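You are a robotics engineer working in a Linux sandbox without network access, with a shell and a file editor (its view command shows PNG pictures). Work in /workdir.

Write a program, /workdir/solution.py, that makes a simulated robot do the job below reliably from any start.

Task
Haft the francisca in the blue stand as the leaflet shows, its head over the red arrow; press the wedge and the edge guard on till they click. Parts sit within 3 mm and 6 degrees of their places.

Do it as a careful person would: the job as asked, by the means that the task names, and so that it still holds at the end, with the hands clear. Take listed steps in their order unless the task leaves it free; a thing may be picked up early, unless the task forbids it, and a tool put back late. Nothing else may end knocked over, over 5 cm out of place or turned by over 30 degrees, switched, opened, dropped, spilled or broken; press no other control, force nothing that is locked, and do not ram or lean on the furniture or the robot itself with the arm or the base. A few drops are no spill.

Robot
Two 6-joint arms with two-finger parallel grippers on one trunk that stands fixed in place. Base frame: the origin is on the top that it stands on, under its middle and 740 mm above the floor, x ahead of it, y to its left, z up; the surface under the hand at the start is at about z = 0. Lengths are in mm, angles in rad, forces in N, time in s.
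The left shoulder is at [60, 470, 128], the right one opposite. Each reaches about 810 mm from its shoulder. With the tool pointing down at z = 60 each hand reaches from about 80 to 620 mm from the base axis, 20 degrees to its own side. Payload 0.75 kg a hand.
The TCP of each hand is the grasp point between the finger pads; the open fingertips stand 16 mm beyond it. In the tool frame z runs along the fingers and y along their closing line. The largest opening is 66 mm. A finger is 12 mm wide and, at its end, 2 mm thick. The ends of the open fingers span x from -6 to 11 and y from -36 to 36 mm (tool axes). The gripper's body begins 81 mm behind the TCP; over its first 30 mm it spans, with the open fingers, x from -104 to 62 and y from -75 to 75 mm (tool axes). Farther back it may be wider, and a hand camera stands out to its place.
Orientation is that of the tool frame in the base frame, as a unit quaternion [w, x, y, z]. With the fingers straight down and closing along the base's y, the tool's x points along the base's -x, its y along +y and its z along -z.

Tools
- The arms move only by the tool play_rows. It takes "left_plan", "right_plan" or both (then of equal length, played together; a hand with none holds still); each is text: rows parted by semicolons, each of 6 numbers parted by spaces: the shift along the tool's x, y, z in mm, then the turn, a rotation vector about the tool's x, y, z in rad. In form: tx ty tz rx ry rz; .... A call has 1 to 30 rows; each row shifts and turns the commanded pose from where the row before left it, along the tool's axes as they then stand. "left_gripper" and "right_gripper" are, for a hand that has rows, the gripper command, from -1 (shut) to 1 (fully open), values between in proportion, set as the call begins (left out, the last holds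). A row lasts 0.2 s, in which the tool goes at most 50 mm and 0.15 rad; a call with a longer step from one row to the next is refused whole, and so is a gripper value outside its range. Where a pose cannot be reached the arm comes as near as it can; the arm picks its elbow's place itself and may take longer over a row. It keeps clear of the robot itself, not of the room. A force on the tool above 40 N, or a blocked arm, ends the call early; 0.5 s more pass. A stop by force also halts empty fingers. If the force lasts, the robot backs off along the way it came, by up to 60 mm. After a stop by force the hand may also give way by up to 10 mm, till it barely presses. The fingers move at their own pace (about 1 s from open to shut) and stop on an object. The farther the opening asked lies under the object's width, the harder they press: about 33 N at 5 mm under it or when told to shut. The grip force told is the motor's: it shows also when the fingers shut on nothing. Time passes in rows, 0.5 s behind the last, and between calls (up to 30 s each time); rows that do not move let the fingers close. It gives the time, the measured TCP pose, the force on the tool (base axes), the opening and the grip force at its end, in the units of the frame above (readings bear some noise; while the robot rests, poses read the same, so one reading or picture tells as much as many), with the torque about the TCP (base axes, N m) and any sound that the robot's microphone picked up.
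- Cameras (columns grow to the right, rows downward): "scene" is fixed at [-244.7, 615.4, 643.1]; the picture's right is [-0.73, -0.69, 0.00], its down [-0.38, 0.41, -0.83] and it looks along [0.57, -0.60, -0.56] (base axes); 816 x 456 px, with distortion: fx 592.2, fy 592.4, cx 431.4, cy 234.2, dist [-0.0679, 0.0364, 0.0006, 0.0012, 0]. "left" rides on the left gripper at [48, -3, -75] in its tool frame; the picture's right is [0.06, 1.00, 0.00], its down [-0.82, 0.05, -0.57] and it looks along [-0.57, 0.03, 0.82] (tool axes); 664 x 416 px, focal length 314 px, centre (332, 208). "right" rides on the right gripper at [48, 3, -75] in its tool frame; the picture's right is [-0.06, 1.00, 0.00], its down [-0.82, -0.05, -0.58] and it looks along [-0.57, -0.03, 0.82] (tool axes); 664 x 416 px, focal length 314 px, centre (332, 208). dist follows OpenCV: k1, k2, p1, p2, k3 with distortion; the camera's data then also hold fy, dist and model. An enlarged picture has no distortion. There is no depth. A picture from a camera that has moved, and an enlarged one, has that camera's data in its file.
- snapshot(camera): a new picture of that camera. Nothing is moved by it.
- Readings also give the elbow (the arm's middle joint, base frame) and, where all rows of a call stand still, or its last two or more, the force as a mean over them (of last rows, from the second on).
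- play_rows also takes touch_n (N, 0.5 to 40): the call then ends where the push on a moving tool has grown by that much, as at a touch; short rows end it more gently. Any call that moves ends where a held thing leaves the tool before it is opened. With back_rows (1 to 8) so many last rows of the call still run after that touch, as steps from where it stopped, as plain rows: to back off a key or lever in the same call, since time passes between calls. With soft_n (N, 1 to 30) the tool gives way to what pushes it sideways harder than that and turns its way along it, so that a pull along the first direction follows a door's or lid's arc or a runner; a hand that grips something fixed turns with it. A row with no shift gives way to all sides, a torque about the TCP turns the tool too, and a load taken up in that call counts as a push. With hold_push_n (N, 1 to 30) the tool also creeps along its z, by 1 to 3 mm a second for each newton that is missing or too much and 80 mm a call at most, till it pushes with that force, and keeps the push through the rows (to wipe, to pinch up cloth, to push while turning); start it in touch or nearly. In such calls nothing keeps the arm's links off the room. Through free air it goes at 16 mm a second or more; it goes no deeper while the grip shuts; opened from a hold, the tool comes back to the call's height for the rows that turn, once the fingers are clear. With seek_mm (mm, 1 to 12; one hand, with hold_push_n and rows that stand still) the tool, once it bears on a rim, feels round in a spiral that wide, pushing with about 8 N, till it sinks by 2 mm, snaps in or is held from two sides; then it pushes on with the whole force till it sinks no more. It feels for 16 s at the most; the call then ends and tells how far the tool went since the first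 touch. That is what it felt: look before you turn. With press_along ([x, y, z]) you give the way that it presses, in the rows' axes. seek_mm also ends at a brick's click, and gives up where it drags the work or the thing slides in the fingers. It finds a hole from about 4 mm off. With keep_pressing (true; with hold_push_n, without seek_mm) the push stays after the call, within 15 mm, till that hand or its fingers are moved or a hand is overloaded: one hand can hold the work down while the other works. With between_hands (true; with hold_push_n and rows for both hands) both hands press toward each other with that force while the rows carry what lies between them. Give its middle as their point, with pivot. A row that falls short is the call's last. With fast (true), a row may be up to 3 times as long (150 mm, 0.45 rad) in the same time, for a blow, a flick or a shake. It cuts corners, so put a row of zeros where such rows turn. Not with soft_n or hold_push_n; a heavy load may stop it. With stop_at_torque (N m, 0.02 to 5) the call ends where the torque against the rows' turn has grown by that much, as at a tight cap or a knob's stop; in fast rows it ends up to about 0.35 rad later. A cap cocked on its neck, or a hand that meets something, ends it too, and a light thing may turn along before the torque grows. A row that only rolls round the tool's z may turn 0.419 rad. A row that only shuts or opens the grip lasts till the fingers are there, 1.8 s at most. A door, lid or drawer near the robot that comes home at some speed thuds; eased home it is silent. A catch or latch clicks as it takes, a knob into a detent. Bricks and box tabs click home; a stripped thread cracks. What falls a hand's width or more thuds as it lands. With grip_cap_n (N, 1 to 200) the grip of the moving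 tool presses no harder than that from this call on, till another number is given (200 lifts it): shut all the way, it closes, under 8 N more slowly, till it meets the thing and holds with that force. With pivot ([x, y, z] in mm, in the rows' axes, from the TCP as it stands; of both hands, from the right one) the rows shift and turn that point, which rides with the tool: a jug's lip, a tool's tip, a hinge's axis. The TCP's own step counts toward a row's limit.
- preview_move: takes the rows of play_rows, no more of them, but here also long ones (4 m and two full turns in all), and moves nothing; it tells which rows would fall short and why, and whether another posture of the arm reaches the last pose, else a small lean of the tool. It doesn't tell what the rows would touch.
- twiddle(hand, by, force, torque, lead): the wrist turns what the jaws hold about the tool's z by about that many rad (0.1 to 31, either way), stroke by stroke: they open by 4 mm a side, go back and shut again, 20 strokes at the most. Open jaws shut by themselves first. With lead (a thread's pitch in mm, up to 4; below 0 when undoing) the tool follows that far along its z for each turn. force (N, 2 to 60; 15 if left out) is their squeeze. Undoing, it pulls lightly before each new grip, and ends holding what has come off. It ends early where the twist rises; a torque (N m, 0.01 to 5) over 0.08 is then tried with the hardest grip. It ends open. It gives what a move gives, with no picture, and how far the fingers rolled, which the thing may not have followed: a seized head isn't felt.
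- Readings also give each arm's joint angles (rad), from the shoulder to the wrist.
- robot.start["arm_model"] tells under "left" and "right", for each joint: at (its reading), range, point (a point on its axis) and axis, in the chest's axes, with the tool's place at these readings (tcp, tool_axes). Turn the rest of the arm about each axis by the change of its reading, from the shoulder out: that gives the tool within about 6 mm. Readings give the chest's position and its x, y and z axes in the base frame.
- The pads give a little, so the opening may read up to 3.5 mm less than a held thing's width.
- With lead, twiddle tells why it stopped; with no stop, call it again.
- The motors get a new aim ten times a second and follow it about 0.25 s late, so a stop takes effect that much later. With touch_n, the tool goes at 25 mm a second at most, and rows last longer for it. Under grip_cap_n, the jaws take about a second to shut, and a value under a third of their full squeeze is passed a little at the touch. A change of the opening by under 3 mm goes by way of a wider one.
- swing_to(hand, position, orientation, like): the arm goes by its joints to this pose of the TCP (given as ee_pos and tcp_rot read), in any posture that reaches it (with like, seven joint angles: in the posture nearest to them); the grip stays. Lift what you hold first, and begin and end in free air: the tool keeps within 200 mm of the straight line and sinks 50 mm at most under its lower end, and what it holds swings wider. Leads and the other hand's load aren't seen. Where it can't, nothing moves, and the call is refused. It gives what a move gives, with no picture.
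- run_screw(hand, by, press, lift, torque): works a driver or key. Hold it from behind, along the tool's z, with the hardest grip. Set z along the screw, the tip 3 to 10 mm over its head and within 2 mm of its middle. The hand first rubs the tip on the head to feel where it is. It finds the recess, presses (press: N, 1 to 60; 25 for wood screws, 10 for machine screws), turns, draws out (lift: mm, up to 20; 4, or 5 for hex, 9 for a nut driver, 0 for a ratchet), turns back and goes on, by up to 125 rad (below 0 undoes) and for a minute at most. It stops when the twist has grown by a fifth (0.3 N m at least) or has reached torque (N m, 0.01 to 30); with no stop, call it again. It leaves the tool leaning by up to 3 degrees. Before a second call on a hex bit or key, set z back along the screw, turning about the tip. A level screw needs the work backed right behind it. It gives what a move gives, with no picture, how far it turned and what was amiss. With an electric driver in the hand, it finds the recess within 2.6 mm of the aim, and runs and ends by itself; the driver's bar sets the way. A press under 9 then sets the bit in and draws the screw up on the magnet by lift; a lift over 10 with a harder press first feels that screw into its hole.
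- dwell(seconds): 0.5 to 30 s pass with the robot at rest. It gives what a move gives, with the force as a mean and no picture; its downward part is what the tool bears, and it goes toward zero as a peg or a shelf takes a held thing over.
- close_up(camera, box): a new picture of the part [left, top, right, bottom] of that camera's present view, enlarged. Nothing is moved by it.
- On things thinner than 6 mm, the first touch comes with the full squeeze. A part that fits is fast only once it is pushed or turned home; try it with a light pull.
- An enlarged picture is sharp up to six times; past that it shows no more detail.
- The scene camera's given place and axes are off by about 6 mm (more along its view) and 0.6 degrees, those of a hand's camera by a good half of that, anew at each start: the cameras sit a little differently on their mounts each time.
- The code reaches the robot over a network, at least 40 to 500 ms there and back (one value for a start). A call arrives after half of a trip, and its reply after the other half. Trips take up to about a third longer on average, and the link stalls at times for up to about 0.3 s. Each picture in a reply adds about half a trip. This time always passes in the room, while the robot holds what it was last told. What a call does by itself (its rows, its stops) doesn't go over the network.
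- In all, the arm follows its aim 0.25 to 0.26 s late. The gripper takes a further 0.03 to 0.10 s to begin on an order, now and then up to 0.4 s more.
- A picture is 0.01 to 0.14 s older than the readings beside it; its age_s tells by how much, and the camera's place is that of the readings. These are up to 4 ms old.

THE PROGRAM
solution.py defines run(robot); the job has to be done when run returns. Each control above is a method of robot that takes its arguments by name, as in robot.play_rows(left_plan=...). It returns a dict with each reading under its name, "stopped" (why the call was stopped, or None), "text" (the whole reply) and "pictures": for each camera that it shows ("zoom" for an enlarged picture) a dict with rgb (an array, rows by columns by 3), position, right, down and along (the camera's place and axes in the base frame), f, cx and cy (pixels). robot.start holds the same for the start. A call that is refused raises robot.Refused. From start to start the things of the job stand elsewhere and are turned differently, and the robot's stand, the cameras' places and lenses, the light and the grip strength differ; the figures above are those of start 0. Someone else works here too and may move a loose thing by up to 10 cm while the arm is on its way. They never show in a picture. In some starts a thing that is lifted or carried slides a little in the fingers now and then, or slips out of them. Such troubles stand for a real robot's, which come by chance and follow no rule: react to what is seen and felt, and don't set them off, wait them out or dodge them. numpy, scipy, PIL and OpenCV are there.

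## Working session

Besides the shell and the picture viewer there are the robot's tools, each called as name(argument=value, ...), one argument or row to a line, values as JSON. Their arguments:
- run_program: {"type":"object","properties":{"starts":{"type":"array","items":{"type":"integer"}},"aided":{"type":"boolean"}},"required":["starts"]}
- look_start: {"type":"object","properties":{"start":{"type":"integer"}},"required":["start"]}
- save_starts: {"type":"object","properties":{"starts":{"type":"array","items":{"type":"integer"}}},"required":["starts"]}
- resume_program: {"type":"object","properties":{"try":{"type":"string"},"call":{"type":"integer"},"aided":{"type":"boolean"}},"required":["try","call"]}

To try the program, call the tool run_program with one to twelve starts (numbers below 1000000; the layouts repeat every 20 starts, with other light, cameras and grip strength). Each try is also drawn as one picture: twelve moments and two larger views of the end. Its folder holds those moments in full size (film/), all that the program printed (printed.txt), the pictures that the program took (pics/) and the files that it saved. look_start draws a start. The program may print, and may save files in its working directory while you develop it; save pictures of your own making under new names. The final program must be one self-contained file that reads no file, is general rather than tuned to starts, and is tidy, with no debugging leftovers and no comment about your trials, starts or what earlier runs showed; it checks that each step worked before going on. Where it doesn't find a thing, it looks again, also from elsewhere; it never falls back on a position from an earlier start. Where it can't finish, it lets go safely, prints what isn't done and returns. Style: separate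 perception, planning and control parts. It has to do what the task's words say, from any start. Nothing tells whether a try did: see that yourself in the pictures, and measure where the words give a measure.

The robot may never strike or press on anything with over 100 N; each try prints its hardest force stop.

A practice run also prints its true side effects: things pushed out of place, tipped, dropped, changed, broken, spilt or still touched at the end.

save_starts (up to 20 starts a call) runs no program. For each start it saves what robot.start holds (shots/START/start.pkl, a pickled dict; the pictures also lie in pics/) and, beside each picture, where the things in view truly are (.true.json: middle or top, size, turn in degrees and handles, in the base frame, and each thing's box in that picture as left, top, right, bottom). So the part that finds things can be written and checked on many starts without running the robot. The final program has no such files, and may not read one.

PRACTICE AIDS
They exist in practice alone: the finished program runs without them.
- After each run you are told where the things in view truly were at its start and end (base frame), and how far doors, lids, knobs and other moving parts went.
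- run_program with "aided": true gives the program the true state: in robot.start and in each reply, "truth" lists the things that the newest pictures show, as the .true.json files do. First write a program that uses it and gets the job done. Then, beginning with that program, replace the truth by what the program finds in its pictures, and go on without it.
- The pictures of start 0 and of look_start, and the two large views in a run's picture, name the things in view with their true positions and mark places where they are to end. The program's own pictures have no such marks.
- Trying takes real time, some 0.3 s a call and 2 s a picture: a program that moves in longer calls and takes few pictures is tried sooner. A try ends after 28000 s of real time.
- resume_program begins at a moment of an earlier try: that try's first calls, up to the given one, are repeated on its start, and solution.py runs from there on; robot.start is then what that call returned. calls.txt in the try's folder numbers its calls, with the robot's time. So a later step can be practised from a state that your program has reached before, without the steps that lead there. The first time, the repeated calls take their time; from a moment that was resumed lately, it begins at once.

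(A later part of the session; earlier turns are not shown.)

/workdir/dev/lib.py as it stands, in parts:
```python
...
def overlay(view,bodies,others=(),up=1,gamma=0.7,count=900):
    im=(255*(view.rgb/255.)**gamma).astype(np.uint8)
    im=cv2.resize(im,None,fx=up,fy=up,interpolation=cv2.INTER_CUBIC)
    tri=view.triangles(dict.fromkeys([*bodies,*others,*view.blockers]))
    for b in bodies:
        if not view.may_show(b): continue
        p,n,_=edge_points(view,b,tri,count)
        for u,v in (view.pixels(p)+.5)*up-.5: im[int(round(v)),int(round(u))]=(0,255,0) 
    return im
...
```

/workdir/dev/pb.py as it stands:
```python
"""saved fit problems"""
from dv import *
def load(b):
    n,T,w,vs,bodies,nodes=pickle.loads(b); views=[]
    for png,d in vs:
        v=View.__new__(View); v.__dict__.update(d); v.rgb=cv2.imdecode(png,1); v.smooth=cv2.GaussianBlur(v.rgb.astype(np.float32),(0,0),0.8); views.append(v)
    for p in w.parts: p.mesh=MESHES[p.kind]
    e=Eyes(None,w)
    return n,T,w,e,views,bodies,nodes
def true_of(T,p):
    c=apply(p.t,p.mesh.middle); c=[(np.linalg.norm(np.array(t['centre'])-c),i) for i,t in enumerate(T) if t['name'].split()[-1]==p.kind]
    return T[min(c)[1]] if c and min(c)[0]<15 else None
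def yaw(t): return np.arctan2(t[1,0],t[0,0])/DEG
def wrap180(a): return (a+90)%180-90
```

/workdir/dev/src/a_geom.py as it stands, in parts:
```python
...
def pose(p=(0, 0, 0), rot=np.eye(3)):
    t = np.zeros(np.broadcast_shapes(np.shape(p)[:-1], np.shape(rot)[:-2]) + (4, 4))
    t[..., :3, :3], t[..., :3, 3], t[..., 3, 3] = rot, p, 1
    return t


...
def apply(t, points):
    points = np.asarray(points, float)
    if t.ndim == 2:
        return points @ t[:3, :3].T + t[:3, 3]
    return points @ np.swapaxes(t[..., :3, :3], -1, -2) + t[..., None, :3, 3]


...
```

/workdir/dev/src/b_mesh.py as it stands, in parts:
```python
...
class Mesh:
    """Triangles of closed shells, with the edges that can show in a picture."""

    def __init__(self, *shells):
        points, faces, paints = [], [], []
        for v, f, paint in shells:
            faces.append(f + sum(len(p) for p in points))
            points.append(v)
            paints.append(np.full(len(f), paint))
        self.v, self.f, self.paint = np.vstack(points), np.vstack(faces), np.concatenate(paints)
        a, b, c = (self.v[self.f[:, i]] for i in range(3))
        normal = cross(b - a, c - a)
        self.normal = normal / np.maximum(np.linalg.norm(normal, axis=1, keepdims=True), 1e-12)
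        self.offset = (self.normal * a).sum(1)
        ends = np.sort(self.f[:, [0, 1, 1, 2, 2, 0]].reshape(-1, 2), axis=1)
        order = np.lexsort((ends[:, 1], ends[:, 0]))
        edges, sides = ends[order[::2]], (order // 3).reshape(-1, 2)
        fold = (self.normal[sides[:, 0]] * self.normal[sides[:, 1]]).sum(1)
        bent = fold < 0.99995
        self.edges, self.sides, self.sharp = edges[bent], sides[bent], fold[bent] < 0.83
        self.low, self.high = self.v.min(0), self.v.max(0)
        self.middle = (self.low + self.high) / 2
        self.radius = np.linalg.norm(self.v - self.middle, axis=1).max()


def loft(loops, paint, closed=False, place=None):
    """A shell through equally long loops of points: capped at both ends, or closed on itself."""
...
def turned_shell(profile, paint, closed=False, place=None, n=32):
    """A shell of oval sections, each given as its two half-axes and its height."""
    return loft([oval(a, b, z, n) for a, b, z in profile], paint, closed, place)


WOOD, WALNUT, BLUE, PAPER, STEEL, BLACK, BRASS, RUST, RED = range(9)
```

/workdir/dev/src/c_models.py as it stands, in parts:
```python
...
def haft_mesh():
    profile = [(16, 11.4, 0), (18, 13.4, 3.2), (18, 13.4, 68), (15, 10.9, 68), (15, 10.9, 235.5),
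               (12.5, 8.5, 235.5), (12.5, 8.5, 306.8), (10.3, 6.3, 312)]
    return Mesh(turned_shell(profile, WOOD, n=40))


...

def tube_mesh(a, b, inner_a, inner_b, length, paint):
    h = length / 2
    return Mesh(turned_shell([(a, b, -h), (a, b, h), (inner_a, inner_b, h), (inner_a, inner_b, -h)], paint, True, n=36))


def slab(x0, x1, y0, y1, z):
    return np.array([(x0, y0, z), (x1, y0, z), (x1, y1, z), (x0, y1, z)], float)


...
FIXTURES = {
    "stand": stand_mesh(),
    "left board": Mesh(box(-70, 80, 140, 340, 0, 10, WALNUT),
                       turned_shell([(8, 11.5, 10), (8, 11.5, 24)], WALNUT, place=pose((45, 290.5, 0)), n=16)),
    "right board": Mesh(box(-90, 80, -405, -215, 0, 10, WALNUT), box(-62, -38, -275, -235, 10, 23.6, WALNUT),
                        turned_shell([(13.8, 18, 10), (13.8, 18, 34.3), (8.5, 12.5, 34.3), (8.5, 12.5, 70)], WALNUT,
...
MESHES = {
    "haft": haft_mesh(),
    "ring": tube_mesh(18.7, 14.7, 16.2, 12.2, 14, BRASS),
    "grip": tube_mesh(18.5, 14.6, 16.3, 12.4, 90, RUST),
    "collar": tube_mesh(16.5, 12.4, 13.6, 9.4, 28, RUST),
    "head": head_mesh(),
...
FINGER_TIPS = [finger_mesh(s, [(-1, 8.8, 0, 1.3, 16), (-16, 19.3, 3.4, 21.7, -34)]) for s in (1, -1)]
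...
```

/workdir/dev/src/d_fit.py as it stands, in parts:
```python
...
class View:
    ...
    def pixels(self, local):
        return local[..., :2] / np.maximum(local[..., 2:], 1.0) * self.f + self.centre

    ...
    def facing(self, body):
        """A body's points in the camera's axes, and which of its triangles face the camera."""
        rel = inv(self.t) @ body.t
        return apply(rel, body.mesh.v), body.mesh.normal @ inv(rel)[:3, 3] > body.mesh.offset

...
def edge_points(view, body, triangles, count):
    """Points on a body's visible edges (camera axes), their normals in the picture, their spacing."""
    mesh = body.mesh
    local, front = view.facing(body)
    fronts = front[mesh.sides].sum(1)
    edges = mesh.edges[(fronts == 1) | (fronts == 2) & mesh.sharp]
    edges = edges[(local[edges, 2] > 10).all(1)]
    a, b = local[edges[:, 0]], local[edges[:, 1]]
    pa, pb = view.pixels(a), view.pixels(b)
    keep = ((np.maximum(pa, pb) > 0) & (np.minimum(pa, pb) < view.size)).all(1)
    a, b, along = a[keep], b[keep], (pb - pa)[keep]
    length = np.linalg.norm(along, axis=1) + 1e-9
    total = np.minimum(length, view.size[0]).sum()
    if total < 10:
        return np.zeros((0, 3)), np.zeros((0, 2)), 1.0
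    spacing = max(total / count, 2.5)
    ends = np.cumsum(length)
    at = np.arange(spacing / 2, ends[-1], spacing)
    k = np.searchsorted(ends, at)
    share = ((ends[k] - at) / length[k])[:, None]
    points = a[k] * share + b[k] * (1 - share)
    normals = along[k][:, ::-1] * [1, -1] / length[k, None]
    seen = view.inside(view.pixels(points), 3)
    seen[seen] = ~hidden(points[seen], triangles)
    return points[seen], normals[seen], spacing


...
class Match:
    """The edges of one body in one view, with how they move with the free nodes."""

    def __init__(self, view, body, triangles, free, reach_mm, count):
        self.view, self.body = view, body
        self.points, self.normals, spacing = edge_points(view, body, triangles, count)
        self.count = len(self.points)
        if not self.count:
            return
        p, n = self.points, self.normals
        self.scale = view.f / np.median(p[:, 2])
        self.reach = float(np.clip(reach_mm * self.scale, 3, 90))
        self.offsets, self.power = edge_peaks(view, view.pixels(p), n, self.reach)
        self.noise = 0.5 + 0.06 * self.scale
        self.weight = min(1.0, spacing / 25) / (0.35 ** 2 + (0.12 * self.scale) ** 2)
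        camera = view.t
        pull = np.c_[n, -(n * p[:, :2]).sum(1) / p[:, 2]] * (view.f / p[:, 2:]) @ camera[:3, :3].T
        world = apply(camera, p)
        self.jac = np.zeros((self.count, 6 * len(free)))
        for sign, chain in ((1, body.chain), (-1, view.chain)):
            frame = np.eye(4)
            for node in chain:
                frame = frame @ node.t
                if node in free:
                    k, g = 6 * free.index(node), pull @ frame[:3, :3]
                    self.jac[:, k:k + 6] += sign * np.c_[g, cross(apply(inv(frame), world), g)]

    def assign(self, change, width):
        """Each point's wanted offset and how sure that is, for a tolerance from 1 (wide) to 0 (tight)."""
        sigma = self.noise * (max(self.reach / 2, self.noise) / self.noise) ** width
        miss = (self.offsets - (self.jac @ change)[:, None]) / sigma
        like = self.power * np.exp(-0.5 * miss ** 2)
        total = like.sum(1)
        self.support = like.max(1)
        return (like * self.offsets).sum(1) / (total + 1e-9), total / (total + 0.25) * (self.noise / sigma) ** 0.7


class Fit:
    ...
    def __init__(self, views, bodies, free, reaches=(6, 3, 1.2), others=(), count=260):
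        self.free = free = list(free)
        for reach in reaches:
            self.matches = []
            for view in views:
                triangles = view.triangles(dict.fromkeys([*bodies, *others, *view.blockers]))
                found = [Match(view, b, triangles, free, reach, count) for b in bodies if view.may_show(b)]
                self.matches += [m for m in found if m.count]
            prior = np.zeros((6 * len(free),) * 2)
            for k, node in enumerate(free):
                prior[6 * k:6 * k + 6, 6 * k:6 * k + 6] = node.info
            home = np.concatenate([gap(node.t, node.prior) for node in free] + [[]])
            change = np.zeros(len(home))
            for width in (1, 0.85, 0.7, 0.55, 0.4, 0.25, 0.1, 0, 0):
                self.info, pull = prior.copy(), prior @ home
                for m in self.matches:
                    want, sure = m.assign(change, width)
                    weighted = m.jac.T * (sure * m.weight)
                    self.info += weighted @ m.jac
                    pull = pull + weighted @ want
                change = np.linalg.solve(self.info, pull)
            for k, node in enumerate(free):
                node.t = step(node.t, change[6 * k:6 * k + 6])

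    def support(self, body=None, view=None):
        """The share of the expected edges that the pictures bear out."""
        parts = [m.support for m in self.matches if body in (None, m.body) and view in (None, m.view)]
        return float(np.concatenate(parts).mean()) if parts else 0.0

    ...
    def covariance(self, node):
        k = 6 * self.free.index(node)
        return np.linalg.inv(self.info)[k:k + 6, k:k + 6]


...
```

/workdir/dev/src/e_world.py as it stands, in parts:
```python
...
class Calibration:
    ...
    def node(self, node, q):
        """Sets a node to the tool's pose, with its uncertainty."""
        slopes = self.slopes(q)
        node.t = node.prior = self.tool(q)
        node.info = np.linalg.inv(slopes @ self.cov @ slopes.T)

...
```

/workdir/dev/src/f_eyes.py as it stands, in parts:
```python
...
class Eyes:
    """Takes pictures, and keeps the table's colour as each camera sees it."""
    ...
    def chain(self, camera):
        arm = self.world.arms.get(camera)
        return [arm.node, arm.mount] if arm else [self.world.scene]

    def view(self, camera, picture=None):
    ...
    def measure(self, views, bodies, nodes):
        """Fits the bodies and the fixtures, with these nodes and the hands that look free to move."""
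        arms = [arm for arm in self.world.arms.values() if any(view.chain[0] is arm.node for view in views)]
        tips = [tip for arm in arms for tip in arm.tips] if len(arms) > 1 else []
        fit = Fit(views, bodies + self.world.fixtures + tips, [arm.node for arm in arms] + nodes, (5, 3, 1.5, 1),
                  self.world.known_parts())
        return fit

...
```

View /workdir/pics/a.png

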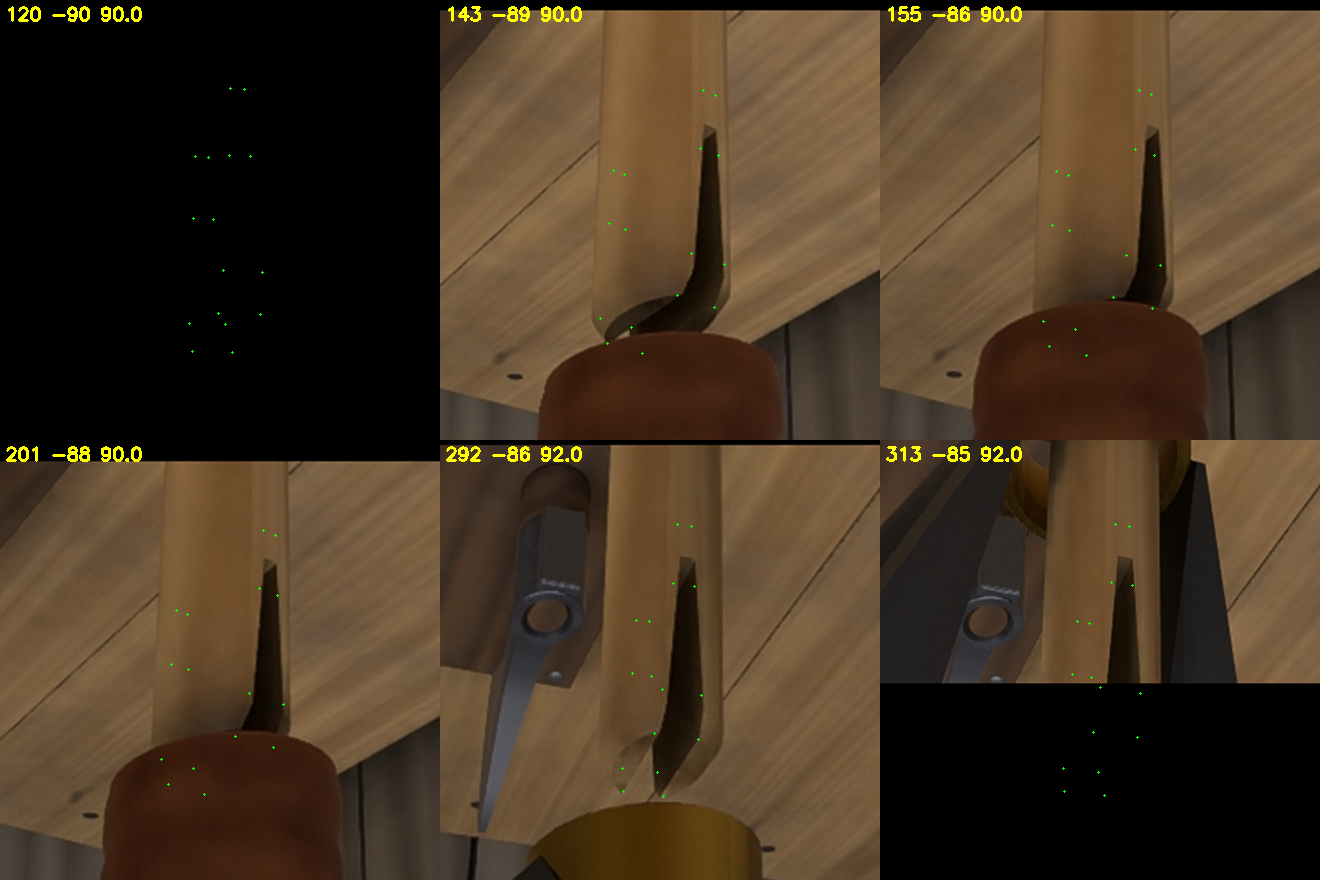

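```bash
cd /workdir/dev; python3 - <<'EOF'
s=open('src/c_models.py').read()
s=s.replace('''    return Mesh(turned_shell(profile, WOOD, n=40))
''','''    slot = [slab(-a, a, -b, b, z) for a, b, z in ((12.4, 1.0, 286), (11.9, 2.5, 306.8), (9.1, 2.9, 312))]
    return Mesh(turned_shell(profile, WOOD, n=40), loft(slot, WOOD))
''')
open('src/c_models.py','w').write(s)
EOF
cat > /tmp/q.py <<'EOF'
import sys; sys.path.insert(0,'/workdir/dev')
from pb import *
PB=pickle.load(open('/tmp/probs028.pkl','rb'))
DIM={'ring':(18.7,14.7,16.2,12.2,14,BRASS),'grip':(18.5,14.6,16.3,12.4,90,RUST),'collar':(16.5,12.4,13.6,9.4,28,RUST)}
import collections
seen=set(); sel=[]
for b in PB:
    n,T,w,e,views,bodies,nodes=load(b)
    if n not in seen: sel.append(b)
    seen.add(n)
for d in (0,0.15,-0.15,0.3):
    for k,v in DIM.items(): MESHES[k]=tube_mesh(v[0]+d,v[1]+d,v[2],v[3],v[4],v[5])
    R=collections.defaultdict(list)
    for b in sel:
        n,T,w,e,views,bodies,nodes=load(b); tr={}
        for p in bodies:
            t=true_of(T,p)
            if t and t['tilt']<8 and p.kind!='head' and p.node in nodes:
                tr[p]=t['yaw']; p.node.t=p.node.t@pose(rot=rot_z(wrap180(t['yaw']-yaw(p.t))*DEG*np.sign(p.t[2,2]))); p.node.prior=p.node.t
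                p.node.info=np.diag(1/np.r_[1.5,1.5,1.5,np.array([1,1,6])*DEG]**2)
        f=e.measure(views,bodies,nodes)
        for p,y in tr.items():
            if f.seen(p)>60: R[p.kind,len(views),len(p.chain)>1 and p.chain[0] is not w.stand].append((wrap180(yaw(p.t)-y),np.sqrt(f.covariance(p.node)[5,5])/DEG,f.support(p)))
    print('d',d)
    for k,v in sorted(R.items()):
        v=np.array(v); print('  ',k,len(v),'rms %.1f mean %.1f claimed %.1f sup %.2f'%(np.sqrt((v[:,0]**2).mean()),v[:,0].mean(),v[:,1].mean(),v[:,2].mean()), v[:14,0].round() if d==0 else '')
EOF
time python3 /tmp/q.py
```

```text
d 0
   ('collar', 1, False) 2 rms 0.8 mean -0.8 claimed 1.9 sup 0.71 [-1. -1.]
   ('collar', 2, False) 1 rms 1.1 mean 1.1 claimed 0.8 sup 0.54 [1.]
   ('collar', 2, True) 2 rms 3.4 mean 3.4 claimed 1.2 sup 0.58 [4. 3.]
   ('grip', 1, False) 5 rms 1.3 mean -1.0 claimed 3.6 sup 0.79 [-3. -1. -0.  0. -1.]
   ('grip', 2, False) 3 rms 5.9 mean -5.7 claimed 1.2 sup 0.69 [-8. -4. -5.]
   ('grip', 2, True) 15 rms 10.7 mean -9.0 claimed 0.8 sup 0.60 [-19. -12.  -4. -19. -13.  -5. -19.  -7. -12.  -4.  -4.  -4.  -6.  -4.]
   ('haft', 2, False) 46 rms 0.6 mean 0.1 claimed 0.5 sup 0.58 [ 2.  1.  1. -0.  0.  1. -1. -1. -0. -1. -1. -0. -0. -0.]
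   ('haft', 2, True) 2 rms 0.2 mean -0.2 claimed 1.3 sup 0.83 [-0. -0.]
   ('ring', 1, False) 11 rms 3.9 mean 0.5 claimed 2.6 sup 0.59 [ 2. -0. -5. -7.  3.  5.  1.  5.  4. -3.  2.]
   ('ring', 2, False) 2 rms 1.8 mean -0.9 claimed 2.8 sup 0.57 [ 1. -2.]
   ('ring', 2, True) 25 rms 2.8 mean -0.8 claimed 1.0 sup 0.55 [-1. -3. -3. -2.  1.  2.  2.  2.  2.  2. -1. -2. -2. -1.]
d 0.15
   ('collar', 1, False) 2 rms 0.4 mean -0.4 claimed 1.9 sup 0.72 
   ('collar', 2, False) 1 rms 1.3 mean -1.3 claimed 0.8 sup 0.54 
   ('collar', 2, True) 2 rms 1.9 mean 1.8 claimed 1.2 sup 0.52 
   ('grip', 1, False) 5 rms 1.3 mean -1.0 claimed 3.7 sup 0.79 
   ('grip', 2, False) 3 rms 3.0 mean -2.9 claimed 1.2 sup 0.73 
   ('grip', 2, True) 15 rms 8.2 mean -5.8 claimed 0.9 sup 0.62 
   ('haft', 2, False) 46 rms 0.6 mean 0.1 claimed 0.5 sup 0.58 
   ('haft', 2, True) 2 rms 0.2 mean -0.2 claimed 1.3 sup 0.83 
   ('ring', 1, False) 11 rms 4.0 mean 0.9 claimed 2.6 sup 0.60 
   ('ring', 2, False) 2 rms 0.8 mean 0.0 claimed 2.9 sup 0.57 
   ('ring', 2, True) 25 rms 5.2 mean -1.6 claimed 1.1 sup 0.55 
d -0.15
   ('collar', 1, False) 2 rms 0.5 mean -0.5 claimed 1.8 sup 0.67 
   ('collar', 2, False) 1 rms 2.3 mean 2.3 claimed 0.9 sup 0.59 
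   ('collar', 2, True) 2 rms 4.8 mean 4.4 claimed 1.1 sup 0.59 
   ('grip', 1, False) 5 rms 2.0 mean -0.6 claimed 3.8 sup 0.79 
   ('grip', 2, False) 3 rms 8.3 mean -8.3 claimed 1.2 sup 0.61 
   ('grip', 2, True) 15 rms 12.4 mean -11.2 claimed 0.7 sup 0.58 
   ('haft', 2, False) 46 rms 0.7 mean 0.1 claimed 0.5 sup 0.57 
   ('haft', 2, True) 2 rms 0.2 mean -0.2 claimed 1.3 sup 0.83 
   ('ring', 1, False) 11 rms 3.6 mean 1.3 claimed 2.6 sup 0.58 
   ('ring', 2, False) 2 rms 2.7 mean -1.9 claimed 2.8 sup 0.60 
   ('ring', 2, True) 25 rms 2.4 mean -1.0 claimed 1.0 sup 0.55 
d 0.3
   ('collar', 1, False) 2 rms 0.5 mean -0.5 claimed 1.9 sup 0.70 
   ('collar', 2, False) 1 rms 2.8 mean -2.8 claimed 0.8 sup 0.54 
   ('collar', 2, True) 2 rms 2.2 mean 0.2 claimed 1.1 sup 0.48 
   ('grip', 1, False) 5 rms 1.1 mean -0.5 claimed 3.7 sup 0.79 
   ('grip', 2, False) 3 rms 1.8 mean 0.2 claimed 1.1 sup 0.68 
   ('grip', 2, True) 15 rms 6.4 mean -3.6 claimed 0.9 sup 0.63 
   ('haft', 2, False) 46 rms 0.6 mean 0.1 claimed 0.5 sup 0.58 
   ('haft', 2, True) 2 rms 0.2 mean -0.2 claimed 1.3 sup 0.83 
   ('ring', 1, False) 11 rms 3.5 mean 0.1 claimed 2.6 sup 0.59 
   ('ring', 2, False) 2 rms 2.3 mean 2.2 claimed 2.8 sup 0.63 
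   ('ring', 2, True) 25 rms 4.5 mean -1.4 claimed 1.0 sup 0.52 
real	0m48.055s
user	0m47.908s
sys	0m0.336s
```

```bash
cd /workdir/dev; python3 - <<'EOF'
s=open('src/d_fit.py').read()
s=s.replace('''    """Points on a body's visible edges (camera axes), their normals in the picture, their spacing."""
    mesh = body.mesh
    local, front = view.facing(body)
    fronts = front[mesh.sides].sum(1)
    edges = mesh.edges[(fronts == 1) | (fronts == 2) & mesh.sharp]
    edges = edges[(local[edges, 2] > 10).all(1)]
    a, b = local[edges[:, 0]], local[edges[:, 1]]
    pa, pb = view.pixels(a), view.pixels(b)
    keep = ((np.maximum(pa, pb) > 0) & (np.minimum(pa, pb) < view.size)).all(1)
    a, b, along = a[keep], b[keep], (pb - pa)[keep]
''','''    """Points on a body's visible edges (camera axes), their normals in the picture, their edges, their spacing."""
    mesh = body.mesh
    local, front = view.facing(body)
    fronts = front[mesh.sides].sum(1)
    edges = np.nonzero(((fronts == 1) | (fronts == 2) & mesh.sharp) & (local[mesh.edges, 2] > 10).all(1))[0]
    a, b = local[mesh.edges[edges, 0]], local[mesh.edges[edges, 1]]
    pa, pb = view.pixels(a), view.pixels(b)
    keep = ((np.maximum(pa, pb) > 0) & (np.minimum(pa, pb) < view.size)).all(1)
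    edges, a, b, along = edges[keep], a[keep], b[keep], (pb - pa)[keep]
''')
s=s.replace("return np.zeros((0, 3)), np.zeros((0, 2)), 1.0","return np.zeros((0, 3)), np.zeros((0, 2)), edges[:0], 1.0")
s=s.replace("return points[seen], normals[seen], spacing","return points[seen], normals[seen], edges[k[seen]], spacing")
s=s.replace('''    """The edges of one body in one view, with how they move with the free nodes."""
''','''    """The edges of one body in one view, with how they move with the free nodes and as the body swells."""
''')
s=s.replace("self.points, self.normals, spacing = edge_points","self.points, self.normals, edges, spacing = edge_points")
s=s.replace('''        world = apply(camera, p)
''','''        world = apply(camera, p)
        self.swell, self.swelling = 0.0, (pull @ body.t[:3, :3] * body.mesh.outward[edges]).sum(1) * body.mesh.slack
''')
s=s.replace('''    def assign(self, change, width):
        """Each point's wanted offset and how sure that is, for a tolerance from 1 (wide) to 0 (tight)."""
''','''    def equations(self, change, width):
        """The normal equations for the nodes' change, at a tolerance from 1 (wide) to 0 (tight)."""
''')
s=s.replace('''        miss = (self.offsets - (self.jac @ change)[:, None]) / sigma
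''','''        moved = self.jac @ change
        miss = (self.offsets - (moved + self.swell * self.swelling)[:, None]) / sigma
''')
s=s.replace('''        return (like * self.offsets).sum(1) / (total + 1e-9), total / (total + 0.25) * (self.noise / sigma) ** 0.7
''','''        want = (like * self.offsets).sum(1) / (total + 1e-9)
        weight = self.weight * total / (total + 0.25) * (self.noise / sigma) ** 0.7
        share = weight * self.swelling / (weight @ self.swelling ** 2 + 1)
        self.swell = share @ (want - moved)
        weighted = self.jac.T * weight - np.outer(self.jac.T @ (weight * self.swelling), share)
        return weighted @ self.jac, weighted @ want
''')
s=s.replace('''                    want, sure = m.assign(change, width)
                    weighted = m.jac.T * (sure * m.weight)
                    self.info += weighted @ m.jac
                    pull = pull + weighted @ want
''','''                    info, want = m.equations(change, width)
                    self.info, pull = self.info + info, pull + want
''')
s=s.replace("self.info, pull = prior.copy(), prior @ home","self.info, pull = prior, prior @ home")
open('src/d_fit.py','w').write(s)
s=open('src/b_mesh.py').read()
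s=s.replace('''    """Triangles of closed shells, with the edges that can show in a picture."""

    def __init__(self, *shells):
        points, faces, paints = [], [], []
''','''    """Triangles of closed shells, with the edges that can show in a picture. Its sizes hold to within slack."""

    def __init__(self, *shells, slack=0.15):
        points, faces, paints, self.slack = [], [], [], slack
''')
s=s.replace('''        self.low, self.high''','''        self.outward = self.normal[self.sides].sum(1) / np.maximum(1 + fold[bent, None], 0.5)
        self.low, self.high''')
open('src/b_mesh.py','w').write(s)
s=open('src/c_models.py').read()
s=s.replace('''def tube_mesh(a, b, inner_a, inner_b, length, paint):
    h = length / 2
    return Mesh(turned_shell([(a, b, -h), (a, b, h), (inner_a, inner_b, h), (inner_a, inner_b, -h)], paint, True, n=36))
''','''def tube_mesh(a, b, inner_a, inner_b, length, paint, slack=0.2):
    profile = [(a, b, -length / 2), (a, b, length / 2), (inner_a, inner_b, length / 2), (inner_a, inner_b, -length / 2)]
    return Mesh(turned_shell(profile, paint, True, n=36), slack=slack)
''')
s=s.replace("tube_mesh(18.5, 14.6, 16.3, 12.4, 90, RUST)","tube_mesh(18.75, 14.85, 16.3, 12.4, 90, RUST, 0.4)").replace("tube_mesh(16.5, 12.4,","tube_mesh(16.6, 12.5,")
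open('src/c_models.py','w').write(s)
s=open('lib.py').read().replace("p,n,_=edge_points(view,b,tri,count)","p=edge_points(view,b,tri,count)[0]")
open('lib.py','w').write(s)
s=open('pb.py').read().replace("    e=Eyes(None,w)\n","""    for b,m in zip(w.fixtures,FIXTURES.values()): b.mesh=m
    for a in w.arms.values():
        for b,m in zip(a.tips,FINGER_TIPS): b.mesh=m
    e=Eyes(None,w)
""")
open('pb.py','w').write(s)
s=open('/tmp/q.py').read().replace("for d in (0,0.15,-0.15,0.3):","for d in (0,0.2):").replace("(18.5,14.6,16.3,12.4,90,RUST)","(18.75,14.85,16.3,12.4,90,RUST,0.4)").replace("v[4],v[5])","*v[4:])").replace("if d==0 else ''","")
open('/tmp/q.py','w').write(s)
EOF
time python3 /tmp/q.py
```

```text
d 0
   ('collar', 1, False) 2 rms 0.6 mean -0.6 claimed 1.9 sup 0.77 [-1. -1.]
   ('collar', 2, False) 1 rms 1.0 mean 1.0 claimed 0.9 sup 0.59 [1.]
   ('collar', 2, True) 2 rms 2.2 mean 2.2 claimed 1.1 sup 0.66 [2. 2.]
   ('grip', 1, False) 5 rms 1.5 mean -0.8 claimed 3.7 sup 0.79 [-3. -1.  1.  0. -1.]
   ('grip', 2, False) 3 rms 3.0 mean -2.9 claimed 1.5 sup 0.74 [-3. -3. -3.]
   ('grip', 2, True) 15 rms 8.7 mean -6.8 claimed 1.5 sup 0.65 [-10.  -4. -14.  -9.  -5.  -2.  -7. -21.   0.  -4. -11. -10.  -2.  -2.]
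   ('haft', 2, False) 46 rms 1.2 mean 0.1 claimed 0.5 sup 0.62 [ 2.  0.  0. -0. -0.  1. -1. -0. -0. -0. -0. -0. -0. -1.]
   ('haft', 2, True) 2 rms 0.2 mean -0.2 claimed 1.6 sup 0.83 [-0. -0.]
   ('ring', 1, False) 11 rms 2.9 mean 0.5 claimed 2.6 sup 0.64 [-2. -1. -4. -3.  1.  1.  0.  2.  6.  4.  2.]
   ('ring', 2, False) 2 rms 1.8 mean -0.4 claimed 3.0 sup 0.67 [ 1. -2.]
   ('ring', 2, True) 25 rms 1.8 mean -0.7 claimed 1.1 sup 0.61 [ 1. -3. -2. -3.  1.  0.  0.  1.  1.  1. -2. -2. -1. -2.]
d 0.2
   ('collar', 1, False) 2 rms 0.5 mean -0.5 claimed 1.8 sup 0.74 [-0. -1.]
   ('collar', 2, False) 1 rms 0.6 mean 0.6 claimed 0.8 sup 0.63 [1.]
   ('collar', 2, True) 2 rms 1.1 mean 1.1 claimed 1.1 sup 0.68 [1. 1.]
   ('grip', 1, False) 5 rms 2.1 mean -1.1 claimed 3.4 sup 0.79 [-4. -2.  1.  0. -1.]
   ('grip', 2, False) 3 rms 2.5 mean -2.2 claimed 1.6 sup 0.74 [-1. -1. -4.]
   ('grip', 2, True) 15 rms 6.6 mean -5.1 claimed 1.4 sup 0.65 [ -9.  -2. -12.  -8.  -3.   0.  -5. -12.  -0.  -5. -10.  -8.  -1.  -0.]
   ('haft', 2, False) 46 rms 1.2 mean 0.1 claimed 0.5 sup 0.62 [ 2. -0.  0. -0. -0.  1. -1. -0. -0. -0. -0. -0. -0. -1.]
   ('haft', 2, True) 2 rms 0.2 mean -0.2 claimed 1.6 sup 0.83 [-0. -0.]
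   ('ring', 1, False) 11 rms 3.1 mean 1.0 claimed 2.6 sup 0.65 [ 4. -1. -4. -3.  0.  0. -0.  4.  6.  3.  2.]
   ('ring', 2, False) 2 rms 2.2 mean 0.3 claimed 3.0 sup 0.70 [ 2. -2.]
   ('ring', 2, True) 25 rms 2.0 mean -0.2 claimed 1.1 sup 0.61 [ 3. -4. -1. -2.  1.  1. -0.  2.  1.  1. -1. -0. -1. -0.]
real	0m26.017s
user	0m25.953s
sys	0m0.261s
```

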